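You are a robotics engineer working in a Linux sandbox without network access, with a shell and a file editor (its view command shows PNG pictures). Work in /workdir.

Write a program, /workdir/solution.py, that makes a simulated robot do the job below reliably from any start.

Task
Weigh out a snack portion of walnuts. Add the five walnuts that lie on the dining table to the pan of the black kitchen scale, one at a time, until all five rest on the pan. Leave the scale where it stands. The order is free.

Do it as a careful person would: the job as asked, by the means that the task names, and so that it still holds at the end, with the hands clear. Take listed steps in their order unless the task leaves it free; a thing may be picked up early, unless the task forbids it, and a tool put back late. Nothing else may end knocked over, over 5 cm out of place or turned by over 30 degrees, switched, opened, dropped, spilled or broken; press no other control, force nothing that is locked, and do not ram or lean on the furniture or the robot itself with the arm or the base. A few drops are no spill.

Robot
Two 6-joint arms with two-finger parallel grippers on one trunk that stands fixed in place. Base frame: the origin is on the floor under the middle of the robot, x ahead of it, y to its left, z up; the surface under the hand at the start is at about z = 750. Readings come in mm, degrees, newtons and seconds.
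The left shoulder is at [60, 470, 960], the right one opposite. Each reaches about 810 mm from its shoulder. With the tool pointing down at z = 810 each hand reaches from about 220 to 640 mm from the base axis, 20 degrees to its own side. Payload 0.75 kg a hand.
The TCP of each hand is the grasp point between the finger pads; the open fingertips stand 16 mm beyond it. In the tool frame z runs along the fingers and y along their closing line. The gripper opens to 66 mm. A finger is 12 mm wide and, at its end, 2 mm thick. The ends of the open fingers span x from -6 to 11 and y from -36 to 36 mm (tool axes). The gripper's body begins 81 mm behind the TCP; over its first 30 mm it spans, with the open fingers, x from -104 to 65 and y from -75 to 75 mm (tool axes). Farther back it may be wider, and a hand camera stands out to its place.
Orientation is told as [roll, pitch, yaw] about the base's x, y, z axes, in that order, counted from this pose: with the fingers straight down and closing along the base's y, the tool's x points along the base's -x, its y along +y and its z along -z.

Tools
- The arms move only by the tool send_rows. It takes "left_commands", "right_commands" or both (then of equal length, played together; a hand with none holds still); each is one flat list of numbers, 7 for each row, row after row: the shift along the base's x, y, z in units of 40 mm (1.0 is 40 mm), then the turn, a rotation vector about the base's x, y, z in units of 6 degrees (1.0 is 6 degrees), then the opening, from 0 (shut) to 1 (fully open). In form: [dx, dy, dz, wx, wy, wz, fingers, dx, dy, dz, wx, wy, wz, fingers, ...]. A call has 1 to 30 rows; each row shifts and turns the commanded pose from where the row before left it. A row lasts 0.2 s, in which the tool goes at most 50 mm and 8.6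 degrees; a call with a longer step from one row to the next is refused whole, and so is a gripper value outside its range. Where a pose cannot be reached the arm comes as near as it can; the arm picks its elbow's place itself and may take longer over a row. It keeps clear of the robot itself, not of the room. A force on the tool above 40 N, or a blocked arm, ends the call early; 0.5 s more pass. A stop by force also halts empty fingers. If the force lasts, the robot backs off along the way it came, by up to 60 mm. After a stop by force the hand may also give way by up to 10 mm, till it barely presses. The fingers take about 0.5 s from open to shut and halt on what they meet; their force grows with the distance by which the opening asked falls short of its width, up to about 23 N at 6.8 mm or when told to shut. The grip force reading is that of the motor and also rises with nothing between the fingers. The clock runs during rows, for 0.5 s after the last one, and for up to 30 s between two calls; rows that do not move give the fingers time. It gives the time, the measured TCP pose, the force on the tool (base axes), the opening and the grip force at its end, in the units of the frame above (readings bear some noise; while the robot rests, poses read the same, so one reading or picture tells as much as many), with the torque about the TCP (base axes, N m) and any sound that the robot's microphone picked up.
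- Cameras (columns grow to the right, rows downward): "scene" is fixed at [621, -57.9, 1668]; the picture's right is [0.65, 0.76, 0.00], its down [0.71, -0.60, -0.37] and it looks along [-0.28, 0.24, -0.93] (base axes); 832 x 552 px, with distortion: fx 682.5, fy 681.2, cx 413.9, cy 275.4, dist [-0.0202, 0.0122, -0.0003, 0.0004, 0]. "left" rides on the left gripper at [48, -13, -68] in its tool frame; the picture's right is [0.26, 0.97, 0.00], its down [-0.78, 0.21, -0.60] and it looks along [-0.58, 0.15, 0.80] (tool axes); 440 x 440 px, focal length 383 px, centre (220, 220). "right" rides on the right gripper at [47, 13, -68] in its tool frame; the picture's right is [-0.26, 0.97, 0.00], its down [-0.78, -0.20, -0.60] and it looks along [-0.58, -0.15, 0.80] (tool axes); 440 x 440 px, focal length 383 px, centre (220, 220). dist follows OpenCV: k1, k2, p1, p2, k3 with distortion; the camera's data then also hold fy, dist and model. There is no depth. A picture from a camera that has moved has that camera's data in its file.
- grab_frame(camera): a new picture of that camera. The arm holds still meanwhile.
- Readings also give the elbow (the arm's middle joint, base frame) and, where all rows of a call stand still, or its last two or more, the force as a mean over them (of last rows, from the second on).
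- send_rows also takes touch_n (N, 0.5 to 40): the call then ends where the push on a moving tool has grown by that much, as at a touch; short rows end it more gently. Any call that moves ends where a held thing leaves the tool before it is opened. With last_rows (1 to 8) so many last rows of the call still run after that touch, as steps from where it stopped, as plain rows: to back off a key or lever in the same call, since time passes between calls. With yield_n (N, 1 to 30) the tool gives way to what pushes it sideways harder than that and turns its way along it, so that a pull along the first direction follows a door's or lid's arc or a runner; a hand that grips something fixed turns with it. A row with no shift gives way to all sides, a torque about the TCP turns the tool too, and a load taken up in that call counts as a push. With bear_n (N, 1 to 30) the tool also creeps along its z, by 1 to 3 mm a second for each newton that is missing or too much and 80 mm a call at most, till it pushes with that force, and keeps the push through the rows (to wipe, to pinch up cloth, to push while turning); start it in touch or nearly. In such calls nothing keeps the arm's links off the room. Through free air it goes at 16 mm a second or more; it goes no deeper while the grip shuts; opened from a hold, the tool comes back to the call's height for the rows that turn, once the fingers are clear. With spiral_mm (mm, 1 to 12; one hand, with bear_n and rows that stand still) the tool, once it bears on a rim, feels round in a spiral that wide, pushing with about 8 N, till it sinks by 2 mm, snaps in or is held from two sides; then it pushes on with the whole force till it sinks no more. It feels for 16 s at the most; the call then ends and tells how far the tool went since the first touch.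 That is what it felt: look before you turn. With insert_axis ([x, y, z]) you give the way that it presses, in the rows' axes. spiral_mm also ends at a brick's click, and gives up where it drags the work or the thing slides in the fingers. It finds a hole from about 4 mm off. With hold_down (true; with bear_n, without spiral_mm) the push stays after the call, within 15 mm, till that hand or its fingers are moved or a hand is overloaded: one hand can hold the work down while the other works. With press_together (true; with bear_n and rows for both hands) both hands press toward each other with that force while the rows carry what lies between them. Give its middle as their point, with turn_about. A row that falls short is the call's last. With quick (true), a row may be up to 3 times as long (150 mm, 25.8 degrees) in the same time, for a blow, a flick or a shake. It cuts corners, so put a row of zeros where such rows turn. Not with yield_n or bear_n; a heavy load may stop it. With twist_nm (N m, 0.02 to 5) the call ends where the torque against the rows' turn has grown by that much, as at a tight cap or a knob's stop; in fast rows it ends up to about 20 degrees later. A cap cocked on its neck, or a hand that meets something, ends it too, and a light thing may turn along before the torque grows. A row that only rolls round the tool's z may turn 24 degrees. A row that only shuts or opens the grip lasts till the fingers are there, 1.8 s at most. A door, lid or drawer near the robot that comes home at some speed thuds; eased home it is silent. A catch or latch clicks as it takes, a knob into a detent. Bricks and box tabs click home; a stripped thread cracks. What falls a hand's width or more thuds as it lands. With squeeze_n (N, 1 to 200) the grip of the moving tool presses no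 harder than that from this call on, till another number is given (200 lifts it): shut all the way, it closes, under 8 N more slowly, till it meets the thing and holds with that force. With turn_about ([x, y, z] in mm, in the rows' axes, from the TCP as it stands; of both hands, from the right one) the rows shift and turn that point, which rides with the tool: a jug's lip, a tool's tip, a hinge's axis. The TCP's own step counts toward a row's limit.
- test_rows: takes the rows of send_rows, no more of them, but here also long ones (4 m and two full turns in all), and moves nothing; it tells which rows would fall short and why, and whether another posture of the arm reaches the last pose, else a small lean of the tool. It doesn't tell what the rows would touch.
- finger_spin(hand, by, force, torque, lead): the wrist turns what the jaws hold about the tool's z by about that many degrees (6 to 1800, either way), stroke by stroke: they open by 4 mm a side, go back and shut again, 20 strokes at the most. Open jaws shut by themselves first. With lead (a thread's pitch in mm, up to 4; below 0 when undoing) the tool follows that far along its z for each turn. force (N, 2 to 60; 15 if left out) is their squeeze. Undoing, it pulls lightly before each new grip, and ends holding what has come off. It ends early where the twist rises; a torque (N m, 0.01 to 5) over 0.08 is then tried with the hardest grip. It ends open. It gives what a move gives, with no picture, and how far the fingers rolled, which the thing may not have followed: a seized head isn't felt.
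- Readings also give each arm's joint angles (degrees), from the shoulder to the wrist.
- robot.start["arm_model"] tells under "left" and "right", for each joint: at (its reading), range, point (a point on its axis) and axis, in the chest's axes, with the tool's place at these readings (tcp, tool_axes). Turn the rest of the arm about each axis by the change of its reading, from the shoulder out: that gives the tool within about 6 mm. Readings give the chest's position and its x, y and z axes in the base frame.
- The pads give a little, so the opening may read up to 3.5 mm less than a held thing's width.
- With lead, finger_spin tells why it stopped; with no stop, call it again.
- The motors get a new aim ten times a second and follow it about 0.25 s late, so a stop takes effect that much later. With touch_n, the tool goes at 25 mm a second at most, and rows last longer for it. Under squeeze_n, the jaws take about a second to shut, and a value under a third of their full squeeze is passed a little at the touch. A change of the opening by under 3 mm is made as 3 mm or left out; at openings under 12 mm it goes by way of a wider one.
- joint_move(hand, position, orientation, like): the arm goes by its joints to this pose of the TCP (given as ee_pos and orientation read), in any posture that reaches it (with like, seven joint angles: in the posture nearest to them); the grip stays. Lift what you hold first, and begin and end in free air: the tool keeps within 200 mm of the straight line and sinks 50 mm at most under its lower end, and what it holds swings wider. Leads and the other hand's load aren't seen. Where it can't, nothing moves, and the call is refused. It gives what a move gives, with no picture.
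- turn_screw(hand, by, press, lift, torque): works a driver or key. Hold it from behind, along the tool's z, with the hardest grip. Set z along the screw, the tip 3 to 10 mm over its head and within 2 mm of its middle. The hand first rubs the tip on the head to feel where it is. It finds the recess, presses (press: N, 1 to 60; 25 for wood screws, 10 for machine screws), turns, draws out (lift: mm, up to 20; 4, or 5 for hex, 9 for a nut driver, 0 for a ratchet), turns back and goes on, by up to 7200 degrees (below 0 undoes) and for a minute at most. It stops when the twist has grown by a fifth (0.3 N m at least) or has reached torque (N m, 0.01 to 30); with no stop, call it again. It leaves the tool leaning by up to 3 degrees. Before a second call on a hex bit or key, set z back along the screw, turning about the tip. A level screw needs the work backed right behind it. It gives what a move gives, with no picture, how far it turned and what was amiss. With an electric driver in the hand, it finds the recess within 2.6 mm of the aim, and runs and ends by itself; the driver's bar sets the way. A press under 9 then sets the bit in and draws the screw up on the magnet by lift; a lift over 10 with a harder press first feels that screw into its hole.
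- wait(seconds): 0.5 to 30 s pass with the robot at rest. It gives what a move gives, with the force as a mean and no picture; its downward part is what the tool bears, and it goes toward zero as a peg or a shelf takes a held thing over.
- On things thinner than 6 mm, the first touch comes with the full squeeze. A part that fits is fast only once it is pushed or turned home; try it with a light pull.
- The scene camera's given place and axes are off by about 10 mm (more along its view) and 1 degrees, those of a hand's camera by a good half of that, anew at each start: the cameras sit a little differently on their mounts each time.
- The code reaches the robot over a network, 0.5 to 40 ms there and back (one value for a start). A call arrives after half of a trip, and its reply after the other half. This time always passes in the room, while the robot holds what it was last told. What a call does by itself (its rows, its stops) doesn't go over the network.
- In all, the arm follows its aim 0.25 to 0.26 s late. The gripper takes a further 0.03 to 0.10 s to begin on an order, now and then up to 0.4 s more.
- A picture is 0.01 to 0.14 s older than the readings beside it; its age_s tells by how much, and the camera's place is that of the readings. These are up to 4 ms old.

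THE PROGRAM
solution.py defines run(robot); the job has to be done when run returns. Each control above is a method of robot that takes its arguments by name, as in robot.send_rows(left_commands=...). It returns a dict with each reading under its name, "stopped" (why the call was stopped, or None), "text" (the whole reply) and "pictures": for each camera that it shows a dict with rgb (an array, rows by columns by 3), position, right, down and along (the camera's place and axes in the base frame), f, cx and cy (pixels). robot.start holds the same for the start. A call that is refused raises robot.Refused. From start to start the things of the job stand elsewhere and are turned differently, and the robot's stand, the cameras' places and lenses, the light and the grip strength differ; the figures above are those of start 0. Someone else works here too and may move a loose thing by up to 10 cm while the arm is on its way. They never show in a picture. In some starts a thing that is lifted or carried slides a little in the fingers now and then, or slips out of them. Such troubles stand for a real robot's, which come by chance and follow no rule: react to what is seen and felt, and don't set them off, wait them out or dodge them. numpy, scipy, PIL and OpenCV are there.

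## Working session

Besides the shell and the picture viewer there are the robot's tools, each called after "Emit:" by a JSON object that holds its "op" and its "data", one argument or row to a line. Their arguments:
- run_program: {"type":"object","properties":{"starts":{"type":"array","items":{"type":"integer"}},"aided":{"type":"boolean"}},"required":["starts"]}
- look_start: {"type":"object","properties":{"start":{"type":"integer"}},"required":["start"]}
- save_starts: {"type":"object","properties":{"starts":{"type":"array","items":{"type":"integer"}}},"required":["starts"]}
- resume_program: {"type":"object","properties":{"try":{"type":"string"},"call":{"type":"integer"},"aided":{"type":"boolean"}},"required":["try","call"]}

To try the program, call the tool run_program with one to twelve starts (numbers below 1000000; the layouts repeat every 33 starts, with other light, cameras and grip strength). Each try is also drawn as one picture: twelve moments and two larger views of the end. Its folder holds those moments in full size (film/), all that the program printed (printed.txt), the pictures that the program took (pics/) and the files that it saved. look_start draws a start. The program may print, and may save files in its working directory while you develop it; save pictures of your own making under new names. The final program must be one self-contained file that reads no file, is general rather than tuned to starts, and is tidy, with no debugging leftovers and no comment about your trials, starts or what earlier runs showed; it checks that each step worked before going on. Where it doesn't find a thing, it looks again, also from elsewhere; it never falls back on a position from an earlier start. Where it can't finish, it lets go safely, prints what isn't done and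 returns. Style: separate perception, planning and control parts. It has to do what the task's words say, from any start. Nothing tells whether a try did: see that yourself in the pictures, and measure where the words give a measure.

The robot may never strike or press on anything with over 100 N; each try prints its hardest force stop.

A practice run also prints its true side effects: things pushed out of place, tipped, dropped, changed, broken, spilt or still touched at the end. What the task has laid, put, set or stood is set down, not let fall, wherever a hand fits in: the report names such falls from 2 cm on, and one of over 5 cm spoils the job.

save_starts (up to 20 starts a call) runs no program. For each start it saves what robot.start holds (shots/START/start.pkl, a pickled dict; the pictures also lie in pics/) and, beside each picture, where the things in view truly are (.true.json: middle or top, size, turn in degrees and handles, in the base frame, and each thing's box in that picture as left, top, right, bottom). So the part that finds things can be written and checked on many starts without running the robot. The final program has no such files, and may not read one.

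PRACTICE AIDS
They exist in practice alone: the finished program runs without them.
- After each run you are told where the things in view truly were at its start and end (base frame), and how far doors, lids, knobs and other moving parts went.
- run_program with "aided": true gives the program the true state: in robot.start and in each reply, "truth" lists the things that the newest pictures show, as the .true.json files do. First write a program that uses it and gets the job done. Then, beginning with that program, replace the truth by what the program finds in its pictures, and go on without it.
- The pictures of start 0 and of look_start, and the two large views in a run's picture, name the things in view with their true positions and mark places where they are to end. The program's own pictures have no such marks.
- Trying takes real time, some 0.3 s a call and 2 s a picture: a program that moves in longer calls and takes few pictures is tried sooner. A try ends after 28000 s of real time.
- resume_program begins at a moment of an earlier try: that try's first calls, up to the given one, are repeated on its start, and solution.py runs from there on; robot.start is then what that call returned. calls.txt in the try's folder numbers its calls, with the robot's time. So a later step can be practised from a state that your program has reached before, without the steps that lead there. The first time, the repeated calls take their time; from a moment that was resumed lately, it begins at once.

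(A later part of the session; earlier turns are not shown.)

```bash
        view = self.corrected(shot)
        sightings = [s for s in sightings if self._resting_place(view, s, scale) is not None][:WALNUTS + 1]
        matches = self._match(shot, sightings)
        self.records += [self._record(shot, s, w) for s, w in zip(sightings, matches) if w]
        self._fit()
        view, seen = self.corrected(shot), {}
        for sighting, walnut in zip(sightings, matches):
            place = self._resting_place(view, sighting, scale)
            if walnut is None and place is not None and sighting.support > 0.7:
                walnut = self._add(place)
                self.records.append(self._record(shot, sighting, walnut))
            if walnut:
                seen[walnut] = sighting
        self._fit()
        return seen

    def forget(self, walnut):
        if walnut in self.walnuts:
            self.walnuts.remove(walnut)

    @staticmethod
    def _resting_place(view, sighting, scale):
        """Where the sighting would lie on scale or table, if its size fits that distance."""
        place = view.on_level(sighting.pixel, PAN_Z + WALNUT_HALF_HEIGHT)
        if not scale.covers(place):
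            place = view.on_level(sighting.pixel, TABLE_Z + WALNUT_HALF_HEIGHT)
        ratio = np.linalg.norm(sighting.local) / np.linalg.norm(place - view.position)
        return place if 0.78 < ratio < 1.2 else None

    def _add(self, place):
        self.walnuts.append(Walnut(len(self.x), place[2]))
        self.x, self.prior = np.append(self.x, place[:2]), np.append(self.prior, place[:2])
        self.spread = np.append(self.spread, [200.0, 200.0])
        return self.walnuts[-1]

    def _record(self, shot, sighting, walnut):
        position, rotation = shot.pose
        distance = np.linalg.norm(sighting.local)
        noise = (0.4 + 0.0015 * distance) / sighting.support ** 2
        return (self._block(shot.camera), shot.modes, position, rotation, (shot.view.position - position) @ rotation,
                rotation.T @ shot.view.axes, walnut.index, walnut.z, sighting.local, sighting.radius, noise)

    def _linearise(self, records):
        """The records' misses (across, down, in size) in units of their noise, and the derivatives."""
        block, modes, position, rotation, lever, axes, index, z, local, radius, noise = map(np.array, zip(*records))
        distance = np.linalg.norm(local, axis=1)

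        def misses(x):
            own = x[block]
            twist = np.einsum("nij,nj->ni", modes, own[:, self.MODES])
            place = np.column_stack([x[index], x[index + 1], z])
            in_body = np.einsum("ni,nij->nj", place - position - twist[:, :3], turned(twist[:, 3:]) @ rotation)
            seen = np.einsum("ni,nij->nj", in_body - lever - own[:, self.MOUNT], axes)
            aside = (unit(seen) - unit(local))[:, :2] * (distance / noise)[:, None]
            size = radius * (distance / np.linalg.norm(seen, axis=1) - 1) + own[:, self.EDGE]
            return np.column_stack([aside, size / (0.4 + 0.02 * radius)]).ravel()

        here = misses(self.x)
        steps = 1e-3 * self.spread
        return here, np.column_stack([misses(self.x + step) - here for step in np.diag(steps)]) / steps

    def _fit(self):
        if not self.records:
            return
        for _ in range(4):
            miss, slope = self._linearise(self.records)
            weight = np.repeat(1 / (1 + np.sum(miss.reshape(-1, 3) ** 2, axis=1) / 25), 3)
            slope = slope * self.spread
            inverse = np.linalg.inv(slope.T @ (weight[:, None] * slope) + np.eye(len(self.x)))
            self.x = self.x - self.spread * (inverse @ (slope.T @ (weight * miss) + (self.x - self.prior) / self.spread))
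        self.covariance = inverse * np.outer(self.spread, self.spread)

    def _match(self, shot, sightings):
        """For each sighting the known walnut, or None, so that all agree best with one camera error."""
        pairs = list(itertools.product(range(len(sightings)), self.walnuts))
        if not pairs:
            return [None] * len(sightings)
        miss, slope = self._linearise([self._record(shot, sightings[i], walnut) for i, walnut in pairs])
        scatter = slope @ self.covariance @ slope.T + np.eye(len(miss))

        def surprise(chosen):
            rows = [3 * k + axis for k in chosen for axis in (0, 1)]
            return miss[rows] @ np.linalg.solve(scatter[np.ix_(rows, rows)], miss[rows]) if rows else 0.0

        unmatched = 20.0
        options = [[None] + [k for k, pair in enumerate(pairs) if pair[0] == i and surprise([k]) < unmatched]
                   for i in range(len(sightings))]

        def cost(choice):
            chosen = [k for k in choice if k is not None]
            if len({pairs[k][1] for k in chosen}) < len(chosen):
                return np.inf
            return surprise(chosen) + unmatched * (len(choice) - len(chosen))

        return [None if k is None else pairs[k][1] for k in min(itertools.product(*options), key=cost)]


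# ---------------------------------------------------------------- planning

GRASP_OPENING = 46.0
RELEASE_OPENING = 35.0
TIP_GAP = 2.5
WANTED_CLEARANCE = 15.0
TRAVEL_Z = TABLE_Z + 230.0
PARK_Z = TABLE_Z + 330.0

# Where the walnut is in the tool's axes at the stops on the way to it.
APPROACH = np.array([[-45.0, 0, 165], [-8, 0, 80], [TIP_X, 0, 38]])


def hand_points(opening):
    """Points on the outside of the fingers, the rail, both camera blocks and the wrist."""
    points = []
    for z, back, front, thick in [(16, 8, -2, 2), (6, 11, -6, 7), (-8, 14, -11, 13), (-30, 22, -20, 22),
                                  (-55, 30, -30, 28), (-80, 30, -30, 28)]:
        inner, outer = opening / 2, opening / 2 + thick
        points += itertools.product(np.linspace(front, back, 3), (-outer, -inner, inner, outer), [z])
    points += itertools.product((-33, 0, 33), range(-75, 76, 25), (-80, -112))
    points += itertools.product((45, 66), (-28, 0, 28), (-68, -92))
    points += itertools.product((-60, -82, -104), (-22, 0, 22), [-98])
    points += itertools.product((-35, 35), (-35, 35), (-150, -200))
    return np.array(points, float)


def attitude(yaw, lean):
    """The fingers point down, lean forward along the yaw and close along a level line."""
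    return turned(np.multiply.outer(yaw, UP)) @ turned(np.multiply.outer(lean, [0, -1.0, 0])) @ TOOL_DOWN


def grip_point(lean):
    """Where in the tool's axes a lying walnut is gripped, so that the tips just clear the surface."""
    depth = (WALNUT_HALF_HEIGHT - TIP_GAP - TIP_HALF_WIDTH * np.abs(np.sin(lean))) / np.cos(lean)
    return np.stack(np.broadcast_arrays(TIP_X, 0.0, TIP_Z - depth), axis=-1)


def holding_at(point, rotation, held):
    """The pose in which a point of the tool's axes lies at a point of the base frame."""
    return point - np.einsum("...ij,...j->...i", rotation, held), rotation


def raised(pose, height):
    return pose[0] + height * UP, pose[1]


class Obstacles:
    """The space that things may take up: every upright column that is clutter all the way up."""

    CELL, TALLEST, UNSEEN_HEIGHT = 6.0, 120.0, 80.0

    def __init__(self, view, clutter, scale):
        self.scale = scale
        self.corner = with_height(scale.middle - 450, TABLE_Z)
        cells = self.corner[:2] + grid(*[np.arange(0, 900, self.CELL)] * 2)
        standing, layers = np.ones(cells.shape[:2], bool), []
        for height in np.arange(0, self.TALLEST + 60, self.CELL):
            px = view.project(with_height(cells, TABLE_Z + height))
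            unseen = ~view.shows(px, -25) & (height <= self.UNSEEN_HEIGHT)
            standing = standing & ((sample(clutter, px) > 0) | unseen) & (height <= self.TALLEST)
            layers.append(standing)
        solid = np.stack(layers, axis=-1)
        self.field = self.CELL * (ndimage.distance_transform_edt(~solid) - ndimage.distance_transform_edt(solid))

    def clearance(self, pose, points, walnuts, surface):
        """The least gap between the tool's points and anything but the surface under its tips."""
        spots = pose[0][..., None, :] + points @ np.swapaxes(pose[1], -1, -2)
        cells = np.moveaxis((spots - self.corner) / self.CELL, -1, 0)
        gap = ndimage.map_coordinates(self.field, cells, order=1, mode="nearest")
        gap = np.minimum(gap, np.where(points[:, 2] < -20, spots[..., 2] - surface, np.inf))
        if surface < PAN_Z:
            gap = np.minimum(gap, self.scale.distance(spots))
        button = with_height(self.scale.to_base(TARE_BUTTON), PAN_Z - 8)
        for ball in [button, *walnuts]:
            gap = np.minimum(gap, np.linalg.norm(spots - ball, axis=-1) - WALNUT_RADIUS)
        return gap.min(axis=-1)


@dataclass
class Plan:
    side: str
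    walnut: Walnut
    pick: np.ndarray  # the tool's rotation at the walnut
    grip: np.ndarray
    slot: np.ndarray  # in the scale's axes
    drop: np.ndarray  # the tool's rotation at the slot
    cost: float
    urgency: float


class Planner:
    YAWS, LEANS = np.radians(grid(np.arange(-105.0, 106, 15), np.arange(-20.0, 56, 5)).reshape(-1, 2).T)
    SLOTS = PAN_MIDDLE + grid(*[[-38.0, 0.0, 38.0]] * 2).reshape(-1, 2)
    SLOT_COSTS = np.array([0, 8, 0, 8, 0, 8, 0, 8, 0])

    def __init__(self, chains, world, obstacles):
        self.chains, self.world, self.obstacles = chains, world, obstacles

    def others(self, walnut):
        return [self.world.place(w) for w in self.world.walnuts if w is not walnut]

    def slot_point(self, slot):
        return with_height(self.obstacles.scale.to_base(slot), PAN_Z + WALNUT_HALF_HEIGHT)

    @staticmethod
    def posture_cost(chain, pose):
        """Grows as the arm gets stretched or folded or its wrist straight; infinite out of reach."""
        wrist, elbow = chain.posture(*pose)
        spare = chain.upper_arm + chain.forearm - np.linalg.norm(wrist - chain.shoulder, axis=-1)
        room = np.minimum(*(np.linalg.norm((p - chain.shoulder)[..., :2], axis=-1) for p in (wrist, pose[0])))
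        bend = np.degrees(np.arccos(np.clip(np.sum(unit(wrist - elbow) * pose[1][..., 2], axis=-1), -1, 1)))
        cost = (np.maximum(40 - spare, 0) / 10) ** 2 + (np.maximum(210 - room, 0) / 8) ** 2
        cost = cost + (np.maximum(30 - bend, 0) / 3) ** 2
        return np.where((spare > 8) & (room > 140) & (bend > 12) & (bend < 118), cost, np.inf)

    def attitude_cost(self):
        return (self.LEANS / np.radians(12)) ** 2 + (self.YAWS / np.radians(40)) ** 2

    @staticmethod
    def crowding_cost(clearance):
        return 0.3 * np.maximum(WANTED_CLEARANCE - clearance, 0) ** 2

    def pick_options(self, side, walnut):
        """For every attitude: the rotation, and the costs of posture and of crowding."""
        chain, place = self.chains[side], self.world.place(walnut)
        rotations = attitude(chain.azimuth(place) + self.YAWS, self.LEANS)
        stops = [(held, FULL_OPENING) for held in APPROACH[:-1]]
        stops += [(held, GRASP_OPENING) for held in (APPROACH[-1], [TIP_X, 0, 22], grip_point(self.LEANS))]
        posture, clearance = [], []
        for held, opening in stops:
            pose = holding_at(place, rotations, np.asarray(held))
            posture.append(self.posture_cost(chain, pose))
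            clearance.append(self.obstacles.clearance(pose, hand_points(opening), self.others(walnut),
                                                      place[2] - WALNUT_HALF_HEIGHT))
        return rotations, np.max(posture, axis=0) + self.attitude_cost(), self.crowding_cost(np.min(clearance, axis=0))

    def drop_options(self, side, walnut):
        """For every slot and attitude: the rotation and its cost."""
        chain, others = self.chains[side], self.others(walnut)
        rotations, costs = [], []
        for slot, slot_cost in zip(self.SLOTS, self.SLOT_COSTS):
            point = self.slot_point(slot)
            rotations.append(attitude(chain.azimuth(point) + self.YAWS, self.LEANS))
            pose = holding_at(point, rotations[-1], grip_point(self.LEANS))
            gap = min((np.linalg.norm(point - other) for other in others), default=np.inf) - 2 * WALNUT_RADIUS
            clearance = np.minimum(gap, self.obstacles.clearance(pose, hand_points(RELEASE_OPENING), others, PAN_Z))
            costs.append(self.posture_cost(chain, raised(pose, 20)) + self.attitude_cost() + slot_cost
                         + self.crowding_cost(clearance) + (0 if gap > 4 else np.inf))
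        return np.array(rotations), np.array(costs)

    def plan(self, side, walnut):
        """The cheapest way for one arm to move a walnut, with little change of lean; None if out of reach."""
        picks, posture, crowding = self.pick_options(side, walnut)
        if not np.isfinite(posture).any():
            return None
        drops, drop_costs = self.drop_options(side, walnut)
        tilt = (np.subtract.outer(self.LEANS, self.LEANS) / np.radians(10)) ** 2
        twist = (np.subtract.outer(self.YAWS, self.YAWS) / np.radians(90)) ** 2
        total = (posture + crowding)[None, :, None] + drop_costs[:, None, :] + tilt + twist
        slot, pick, drop = np.unravel_index(total.argmin(), total.shape)
        cost = total[slot, pick, drop]
        if not np.isfinite(cost):
            return None
        return Plan(side, walnut, picks[pick], grip_point(self.LEANS[pick]), self.SLOTS[slot], drops[slot, drop],
                    cost, drop_costs[slot, drop] - crowding[pick])

    def next_plan(self, walnuts):
        """The best arm for each walnut; first goes one that is easy to take and has few good slots."""
        plans = []
        for walnut in walnuts:
            options = [plan for plan in (self.plan(side, walnut) for side in SIDES) if plan]
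            plans += sorted(options, key=lambda plan: plan.cost)[:1]
        return max(plans, key=lambda plan: plan.urgency, default=None)

    def carry_poses(self, side, start, end, walnut):
        """The poses over start and end of the lowest clear way between them."""
        chain = self.chains[side]
        points = np.vstack([hand_points(2 * WALNUT_RADIUS), [TIP_X, 0, TIP_Z + 4]])
        options = []
        for height in (18.0, 36.0, 60.0, 100.0, 150.0):
            poses = [chain.within_reach(raised(p, end[0][2] + height - p[0][2])) for p in (start, end)]
            way = chain.between(*poses, np.linspace(0, 1, 40))
            clearance = self.obstacles.clearance(way, points, self.others(walnut), TABLE_Z).min()
            options.append((self.crowding_cost(clearance) + 0.3 * height, poses))
        return min(options, key=lambda option: option[0])[1]


def parking_poses(chain, view, middle):
    """Folded poses on the arm's own side, those first that hide least of the table round a point."""
    outward = np.sign(chain.shoulder[1])
    options = []
    for azimuth in outward * np.radians([-45, -20, 0, 20, 45, 65]):
        pose = (with_height(chain.shoulder[:2] + 240 * np.array([np.cos(azimuth), np.sin(azimuth)]), PARK_Z),
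                attitude(azimuth, 0.0))
        points = np.vstack([pose[0] + hand_points(FULL_OPENING) @ pose[1].T, *chain.posture(*pose)])
        hidden = view.position + (points - view.position) * (
            (TABLE_Z - view.position[2]) / np.minimum(points[:, 2:] - view.position[2], -1))
        nearest = np.linalg.norm(hidden[:, :2] - middle, axis=1).min()
        options.append((min(nearest, 480) - 20 * abs(azimuth), pose))
    return [pose for _, pose in sorted(options, key=lambda option: -option[0])]


def lookout_poses(chain):
    """High poses from which the hand's camera sweeps the table in front of the arm."""
    outward = np.sign(chain.shoulder[1])
    return [(with_height(chain.shoulder[:2] + radius * np.array([np.cos(azimuth), np.sin(azimuth)]), PARK_Z - 40),
             attitude(azimuth, np.radians(lean)))
            for radius, lean, azimuths in ((260, -15, (15, -20, -55)), (450, -5, (-55, -30, -5)))
            for azimuth in outward * np.radians(azimuths)]


# ---------------------------------------------------------------- control

class Setback(Exception):
    """A step did not work; the job goes on from a new look at the table."""


class Arm:
    """Moves one arm in true coordinates, making up for its joints' friction and sag."""

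    PLAY = np.radians([0.14, 0.92, 0.40, 0.12, 0.20, 0.18])
    SAG = np.radians([0.0, 1.3, 0.7, 0.0, 0.0, 0.0]) / 500
    SQUEEZE = 15.0

    def __init__(self, robot, side, world):
        self.robot, self.side, self.world = robot, side, world
        self.chain = Chain(robot.start["arm_model"][side], np.array(robot.start["chest position"]))
        self.gauge = FingerGauge()
        self.lead = np.zeros(6)
        self.opening = FULL_OPENING
        self.read(robot.start)

    def read(self, reply):
        rotation = Rotation.from_euler("xyz", reply[self.side + "_orientation"], degrees=True).as_matrix()
        self.reading = np.array(reply[self.side + "_ee_pos"], float), rotation @ TOOL_DOWN
        self.joints = self.chain.solve(self.reading, np.radians(reply[self.side + "_joint angles"])[Chain.WORKING])
        self.width = reply[self.side + "_gripper_width"]

    @property
    def pose(self):
        return self.world.shifted(self.side, self.reading, self.chain.error_modes(self.joints))

    def shot(self, picture):
        """Wraps a picture of this hand's camera, and gauges the camera on the fingers if they are open."""
        view = View(picture)
        if self.width > FULL_OPENING - 1:
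            position, rotation = self.reading
            self.gauge.add(view.placed((view.position - position) @ rotation, rotation.T @ view.axes))
            if self.gauge.offset is not None:
                self.world.set_mount(self.side, self.gauge.offset)
        return Shot(self.side, view, self.reading, self.chain.error_modes(self.joints))

    def move(self, pose, step=25.0, tolerance=None):
        """Goes to a true pose, at `step` mm a row; with a tolerance, corrects what is left over."""
        joints = self.joints
        for waypoint in zip(*self.chain.between(self.reading, pose, np.linspace(0.125, 1, 8))):
            joints = self.chain.solve(self.chain.within_reach(waypoint), joints)
        goal = self.chain.within_reach(self.world.shifted(self.side, pose, self.chain.error_modes(joints), -1), 3.0)
        for _ in range(4):
            self._follow(goal, step)
            miss = np.linalg.norm(goal[0] - self.reading[0])
            if tolerance is None or miss < tolerance:
                break
        if miss > (30.0 if tolerance is None else tolerance + 4.0):
            raise Setback(f"the {self.side} hand stayed {miss:.0f} mm off its aim")

    def set_opening(self, opening, rows=3):
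        """Opens or shuts the fingers evenly over some rows."""
        openings = np.linspace(self.width, opening, rows + 1)[1:]
        self.opening = opening
        self._send([[0.0] * 6 + [value] for value in [*openings, opening]])

    def _command(self, joints, lead):
        lever = self.chain.forward(joints)[1][2]
        return self.chain.forward(joints + lead + self.SAG * lever)[0]

    def _follow(self, goal, step):
        """One smooth move in which the command leads each joint by the play of its friction."""
        distance = np.linalg.norm(goal[0] - self.reading[0])
        angle = np.degrees(np.linalg.norm(turn_between(self.reading[1], goal[1])))
        count = int(np.ceil(1.5 * max(distance / step, angle / 5.0, 2)))
        shares = np.linspace(0, 1, count + 1)[1:]
        start = joints = self.joints
        command, rows = self._command(joints, self.lead), []
        for waypoint in zip(*self.chain.between(self.reading, goal, shares ** 2 * (3 - 2 * shares))):
            before, joints = joints, self.chain.solve(self.chain.within_reach(waypoint, 1.0), joints)
            self.lead = np.clip(self.lead + 10 * (joints - before), -self.PLAY, self.PLAY)
            last, command = command, self._command(joints, self.lead)
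            shift, turn = command[0] - last[0], np.degrees(turn_between(last[1], command[1]))
            parts = int(max(np.linalg.norm(shift) / 48, np.linalg.norm(turn) / 8)) + 1
            rows += [[*(shift / 40 / parts), *(turn / 6 / parts), self.opening]] * parts
        self._send(rows + [[0.0] * 6 + [self.opening]] * 2)
        stuck = np.abs(self.joints - start) < np.radians(0.15)
        self.lead = np.where(stuck, np.clip(joints + self.lead - self.joints, -self.PLAY, self.PLAY), self.lead)

    def _send(self, rows):
        rows = np.array(rows)
        rows[:, 6] = np.clip(rows[:, 6] / FULL_OPENING, 0, 1)
        for first in range(0, len(rows), 30):
            reply = self.robot.send_rows(**{self.side + "_commands": rows[first:first + 30].ravel().tolist()})
            self.read(reply)
            if reply.get("stopped"):
                raise Setback(f"the {self.side} arm was stopped: {reply['stopped']}")


# ---------------------------------------------------------------- task

class Job:
    ROUNDS = 20

    def __init__(self, robot):
        self.robot = robot
        self.world = World()
        self.arms = {side: Arm(robot, side, self.world) for side in SIDES}
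        self.scene = None
        self.scale_pixels = None
        self.clutter = None

    # Looking

    def picture(self, camera):
        return self.robot.grab_frame(camera=camera)["pictures"][camera]

    @property
    def scale(self):
        """The scale where the scene camera last saw it, under the present estimate of that camera."""
        middle, ahead = self.world.corrected(self.scene).on_level(self.scale_pixels, PAN_Z)[:, :2]
        return Scale(middle, np.arctan2(*(ahead - middle)[::-1]))

    def planner(self):
        obstacles = Obstacles(self.world.corrected(self.scene), self.clutter, self.scale)
        return Planner({side: arm.chain for side, arm in self.arms.items()}, self.world, obstacles)

    def look_at_scene(self, picture):
        """The walnuts that a picture of the scene camera shows; None if it does not show the scale."""
        view = View(picture)
        self.scene = Shot("scene", view, (view.position, np.eye(3)), np.eye(6, 13))
        view = self.world.corrected(self.scene)
        scale = find_scale(view)
        if scale is None:
            return None
        self.scale_pixels = view.project(with_height(scale.to_base(np.array([[0.0, 0], [100, 0]])), PAN_Z))
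        height = view.position[2] - TABLE_Z
        seen = self.world.observe(self.scene, find_walnuts(view, height - 50, 1.3 * height), scale)
        self.clutter = find_clutter(self.world.corrected(self.scene), self.scale, seen.values())
        return set(seen)

    def look_from_hand(self, arm, picture=None):
        shot = arm.shot(picture or self.picture(arm.side))
        return set(self.world.observe(shot, find_walnuts(self.world.corrected(shot), 80, 560), self.scale))

    def first_look(self):
        pictures = self.robot.start["pictures"]
        if self.look_at_scene(pictures.get("scene") or self.picture("scene")) is not None:
            for side, arm in self.arms.items():
                self.look_from_hand(arm, pictures.get(side))

    def park(self, choice=0):
        view = self.world.corrected(self.scene)
        middle = view.on_level(view.centre, TABLE_Z)[:2] if self.scale_pixels is None else self.scale.middle
        for arm in self.arms.values():
            self.travel(arm, parking_poses(arm.chain, view, middle)[choice])

    def survey(self):
        """Finds the scale and the walnuts anew; what one view misses is sought from other places."""
        seen, found_scale = set(), False
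        for choice in (0, 2):
            self.park(choice)
            shown = self.look_at_scene(self.picture("scene"))
            if shown is not None:
                seen, found_scale = seen | shown, True
            if len(seen) >= WALNUTS:
                break
        if not found_scale:
            raise Setback("the scale was not found")
        for arm in self.arms.values():
            for pose in lookout_poses(arm.chain):
                if len(seen) < WALNUTS:
                    self.travel(arm, pose)
                    seen |= self.look_from_hand(arm)
            self.park()
        self.world.walnuts = [walnut for walnut in self.world.walnuts if walnut in seen]

    def tally(self):
        """The walnuts that rest on the pan, and the others."""
        scale = self.scale
        done = [w for w in self.world.walnuts if w.z > PAN_Z and scale.has_on_pan(self.world.place(w))]
        return done, [w for w in self.world.walnuts if w not in done]

    # Moving

    def travel(self, arm, pose):
        """Takes the empty hand to a pose by a way above everything on the table."""
        if np.linalg.norm(pose[0] - arm.pose[0]) < 20 and np.linalg.norm(turn_between(pose[1], arm.pose[1])) < 0.1:
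            return
        if arm.pose[0][2] < TRAVEL_Z - 20:
            arm.move(raised(arm.pose, TRAVEL_Z - arm.pose[0][2]), 35.0)
        arm.opening = FULL_OPENING
        if pose[0][2] < TRAVEL_Z - 20:
            arm.move(raised(pose, TRAVEL_Z - pose[0][2]), 35.0)
        arm.move(pose, 35.0)

    def follow(self, arm, walnut, reach):
        """Looks for the walnut again and returns it, or one that has turned up within `reach` of its place."""
        known = set(self.world.walnuts)
        seen = self.look_from_hand(arm)
        if walnut in seen:
            return walnut
        place = self.world.place(walnut)
        self.world.forget(walnut)
        near = sorted(seen - known, key=lambda w: np.linalg.norm(self.world.place(w) - place))
        if not near or np.linalg.norm(self.world.place(near[0]) - place) > reach:
            raise Setback("the walnut is no longer where it was seen")
        return near[0]

    def approach(self, plan):
        """Brings the open fingers round the walnut, looking at each stop, and returns the final plan."""
        arm = self.arms[plan.side]
        self.travel(arm, holding_at(self.world.place(plan.walnut), plan.pick, APPROACH[0]))
        walnut = self.follow(arm, plan.walnut, 20.0)
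        first, plan = plan, self.planner().plan(plan.side, walnut)
        if plan is None:
            raise Setback("the walnut is out of this arm's reach")
        if np.linalg.norm(turn_between(first.pick, plan.pick)) > np.radians(20):
            self.travel(arm, holding_at(self.world.place(walnut), plan.pick, APPROACH[0]))
            walnut = self.follow(arm, walnut, 10.0)
        arm.move(holding_at(self.world.place(walnut), plan.pick, APPROACH[1]), 20.0, 6.0)
        walnut = self.follow(arm, walnut, 10.0)
        if arm.gauge.offset is None:
            raise Setback(f"the {arm.side} camera does not show the fingertips clearly")
        arm.opening = GRASP_OPENING
        for held, tolerance in ((APPROACH[2], 2.5), (plan.grip + [0, 0, 5], 2.0)):
            arm.move(holding_at(self.world.place(walnut), plan.pick, held), 10.0, tolerance)
            walnut = self.follow(arm, walnut, 8.0)
        arm.move(holding_at(self.world.place(walnut), plan.pick, plan.grip), 5.0, 1.5)
        plan.walnut = walnut
        return plan

    @staticmethod
    def check_hold(arm):
        if not WALNUT_HALF_HEIGHT * 2 - 5 < arm.width < WALNUT_RADIUS * 2 + 3:
            raise Setback(f"no walnut is between the fingers, which are {arm.width:.0f} mm apart")

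    def transfer(self, plan):
        """Picks one walnut up, carries it low over the table and sets it down on the pan."""
        arm = self.arms[plan.side]
        plan = self.approach(plan)
        planner = self.planner()
        position, rotation = arm.pose
        held = (self.world.place(plan.walnut) - position) @ rotation * [1, 0, 1]
        self.world.forget(plan.walnut)
        arm.set_opening(2 * WALNUT_RADIUS + 3, 2)
        arm.set_opening(0.0, 5)
        self.check_hold(arm)

        rest = holding_at(planner.slot_point(plan.slot), plan.drop, held)
        for pose in planner.carry_poses(plan.side, arm.pose, rest, plan.walnut):
            arm.move(pose, 15.0, 4.0)
            self.check_hold(arm)
        self.look_from_hand(arm)
        arm.move(raised(rest, 6.0), 8.0, 2.0)
        self.check_hold(arm)
        arm.move(rest, 4.0, 1.5)
        arm.set_opening(RELEASE_OPENING, 4)
        arm.move(raised(arm.pose, 30.0), 8.0)
        arm.opening = FULL_OPENING
        arm.move(holding_at(planner.slot_point(plan.slot), plan.drop, APPROACH[1]), 15.0)
        self.look_from_hand(arm)

    def run(self):
        self.first_look()
        for _ in range(self.ROUNDS):
            try:
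                self.survey()
                done, loose = self.tally()
                if len(done) >= WALNUTS or not loose:
                    break
                plan = self.planner().next_plan(loose)
                if plan is None:
                    break
                self.transfer(plan)
            except Setback as setback:
                print(f"Trying again: {setback}.")
                for arm in self.arms.values():
                    if arm.opening < RELEASE_OPENING:
                        arm.set_opening(RELEASE_OPENING)
        print(f"{len(self.tally()[0])} of {WALNUTS} walnuts rest on the pan.")


def run(robot):
    Job(robot).run()
E
cat > my/t2.py <<'E'
import sys,time; sys.path.insert(0,'my'); sys.path.insert(0,'.')
from truth import *
from core import *
np.set_printoptions(precision=1,suppress=True,linewidth=200)
class R:
    def __init__(s,i): s.start=start(i)
ims=[]
for i in range(40):
    t0=time.time(); j=Job(R(i)); j.first_look(); T=things(i)
    if j.scale_pixels is None: print(i,'no scale'); continue
    W=np.array([t['centre'] for t in T if t['name']=='walnut']); sc=[t for t in T if t['name']=='kitchen scale'][0]
    err=[(j.world.place(w)-W[np.linalg.norm(W-j.world.place(w),axis=1).argmin()])[:2] for w in j.world.walnuts]
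    s=j.scale; t1=time.time()-t0
    print(i,len(err),len(j.world.records),'err',np.mean(err,0),np.abs(err-np.mean(err,0)).max().round(1),'scale rel',s.middle-sc['centre'][:2]-np.mean(err,0),'%.1f'%((np.degrees(s.heading)-sc['yaw']-90+180)%360-180),[round(a.gauge.share,2) for a in j.arms.values()],'%.1fs'%t1)
    im=j.robot.start['pictures']['scene']['rgb'][:,:,::-1].copy(); im[j.clutter>0]=im[j.clutter>0]//2+np.array([120,0,0],'u1'); ims.append(cv2.resize(im,None,fx=.45,fy=.45,interpolation=cv2.INTER_AREA))
cv2.imwrite('my/a.png',np.vstack([np.hstack(ims[k:k+5]) for k in range(0,25,5)]))
E
python3 my/t2.py
```

```text
0 5 9 err [-5.3 -2.7] 4.0 scale rel [-1.3  1.9] -0.2 [np.float64(0.85), 0.0] 2.0s
1 5 9 err [ 4.  -2.7] 3.0 scale rel [-1.   0.5] -0.2 [np.float64(0.8), 0.0] 1.9s
2 5 9 err [-4.7  2. ] 6.8 scale rel [-4.7  1.1] -0.1 [0.0, 0.0] 1.8s
3 5 10 err [-5.6  4.2] 2.7 scale rel [-0.7  1.6] 0.0 [np.float64(1.0), 0.0] 1.8s
4 5 9 err [-8.7  3.1] 2.8 scale rel [-0.3  0.1] 0.9 [np.float64(0.69), 0.0] 1.8s
5 5 9 err [-11.1  -0.9] 4.0 scale rel [-2.3  1.5] -0.7 [np.float64(0.81), 0.0] 1.8s
6 5 9 err [  2.5 -15.1] 3.6 scale rel [1.5 0. ] -0.5 [np.float64(0.93), 0.0] 1.9s
7 5 9 err [-1.5  2.6] 1.7 scale rel [-0.4 -0. ] -0.2 [np.float64(0.67), 0.0] 1.9s
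8 5 10 err [-4.4 -4.9] 3.4 scale rel [1.2 1.8] 0.7 [0.0, 0.0] 1.8s
9 5 9 err [-1.3  3.1] 1.2 scale rel [ 1.  -0.7] -0.1 [np.float64(0.93), 0.0] 1.9s
10 5 10 err [0.6 4. ] 3.4 scale rel [-3.1 -0.3] -1.3 [0.0, 0.0] 1.9s
11 5 9 err [-3.4  6. ] 2.7 scale rel [1.1 0.9] -0.2 [0.0, 0.0] 1.8s
12 5 9 err [ 0.2 -1.1] 2.3 scale rel [ 1.1 -1.4] -0.7 [np.float64(0.92), 0.0] 1.9s
13 5 10 err [  6.6 -13.8] 2.1 scale rel [-0.3  0.8] 0.7 [0.0, 0.0] 1.9s
14 5 9 err [-8.6 -2.1] 3.2 scale rel [-0.5  0.2] -0.1 [np.float64(0.7), 0.0] 1.9s
15 5 10 err [ 3.2 -6.2] 2.1 scale rel [1.5 0.3] -0.4 [0.0, 0.0] 1.9s
16 5 9 err [5.8 0.3] 3.9 scale rel [ 1.7 -0.5] 0.3 [0.0, 0.0] 1.8s
17 5 8 err [-16.3  -7.4] 8.6 scale rel [ 1.9 -1.7] -0.4 [np.float64(0.74), np.float64(0.79)] 1.9s
18 5 9 err [-8.8  1.8] 3.0 scale rel [-1.2  0.7] -0.0 [np.float64(0.74), 0.0] 1.6s
19 5 9 err [-2.6 -0.4] 2.9 scale rel [ 1.3 -0.5] 0.2 [np.float64(0.88), np.float64(0.85)] 1.6s
20 5 9 err [-3.3  3.8] 6.1 scale rel [-0.6  1.9] 0.1 [0.0, 0.0] 1.7s
21 5 10 err [2.4 6.4] 1.5 scale rel [-0.4  0.3] -0.2 [np.float64(0.74), 0.0] 1.5s
22 5 8 err [-11.5   5.9] 2.8 scale rel [-0.1  0.7] 0.3 [0.0, np.float64(0.86)] 1.7s
23 5 9 err [-4.6  0.6] 2.7 scale rel [1.7 1.4] 0.5 [np.float64(0.67), np.float64(0.67)] 1.7s
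24 5 9 err [5.2 0.7] 1.3 scale rel [0.2 0.2] -0.4 [0.0, 0.0] 1.7s
25 5 10 err [-4.4  3. ] 2.8 scale rel [ 0.8 -0.2] -0.8 [np.float64(0.93), 0.0] 1.8s
26 5 9 err [-1.1 -0.7] 0.8 scale rel [0.1 1. ] -0.0 [np.float64(0.79), 0.0] 1.8s
27 5 10 err [-4.8 -0.6] 2.2 scale rel [0.8 1.8] 0.8 [0.0, 0.0] 1.6s
28 5 9 err [-3.  -1.8] 1.9 scale rel [0.3 0.1] -0.6 [np.float64(0.93), 0.0] 1.8s
29 5 7 err [-20.2  15.5] 2.2 scale rel [3. 1.] 0.6 [0.0, 0.0] 1.9s
30 5 9 err [7.4 0.2] 2.2 scale rel [-0.2  0.8] -0.2 [np.float64(0.89), np.float64(0.73)] 1.7s
31 5 9 err [-4.5 -4.3] 2.4 scale rel [ 1.6 -0.2] 0.0 [np.float64(0.76), 0.0] 1.9s
32 5 10 err [-0.  -3.9] 1.4 scale rel [ 1.6 -0.1] -0.2 [np.float64(0.8), np.float64(0.67)] 1.7s
33 5 9 err [-4.8  1.1] 7.7 scale rel [4.6 1.3] 0.9 [np.float64(0.73), 0.0] 1.7s
34 5 9 err [-2.8  2.2] 1.6 scale rel [1.4 1.1] 0.3 [np.float64(0.93), np.float64(0.7)] 1.9s
35 5 9 err [-5.5 -0.5] 2.9 scale rel [1.4 1.9] 0.5 [0.0, 0.0] 1.9s
36 5 10 err [0.9 2.4] 1.7 scale rel [0.4 1.3] -0.1 [0.0, 0.0] 1.7s
37 5 10 err [-15.3   2.3] 4.6 scale rel [ 0.4 -0.2] 1.0 [0.0, 0.0] 1.8s
38 5 9 err [-2.7  3.1] 5.9 scale rel [1.1 0.6] 1.3 [0.0, np.float64(0.72)] 1.9s
39 5 10 err [ 5.3 -4.4] 2.8 scale rel [0.3 1.6] -0.6 [0.0, 0.0] 1.9s
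```

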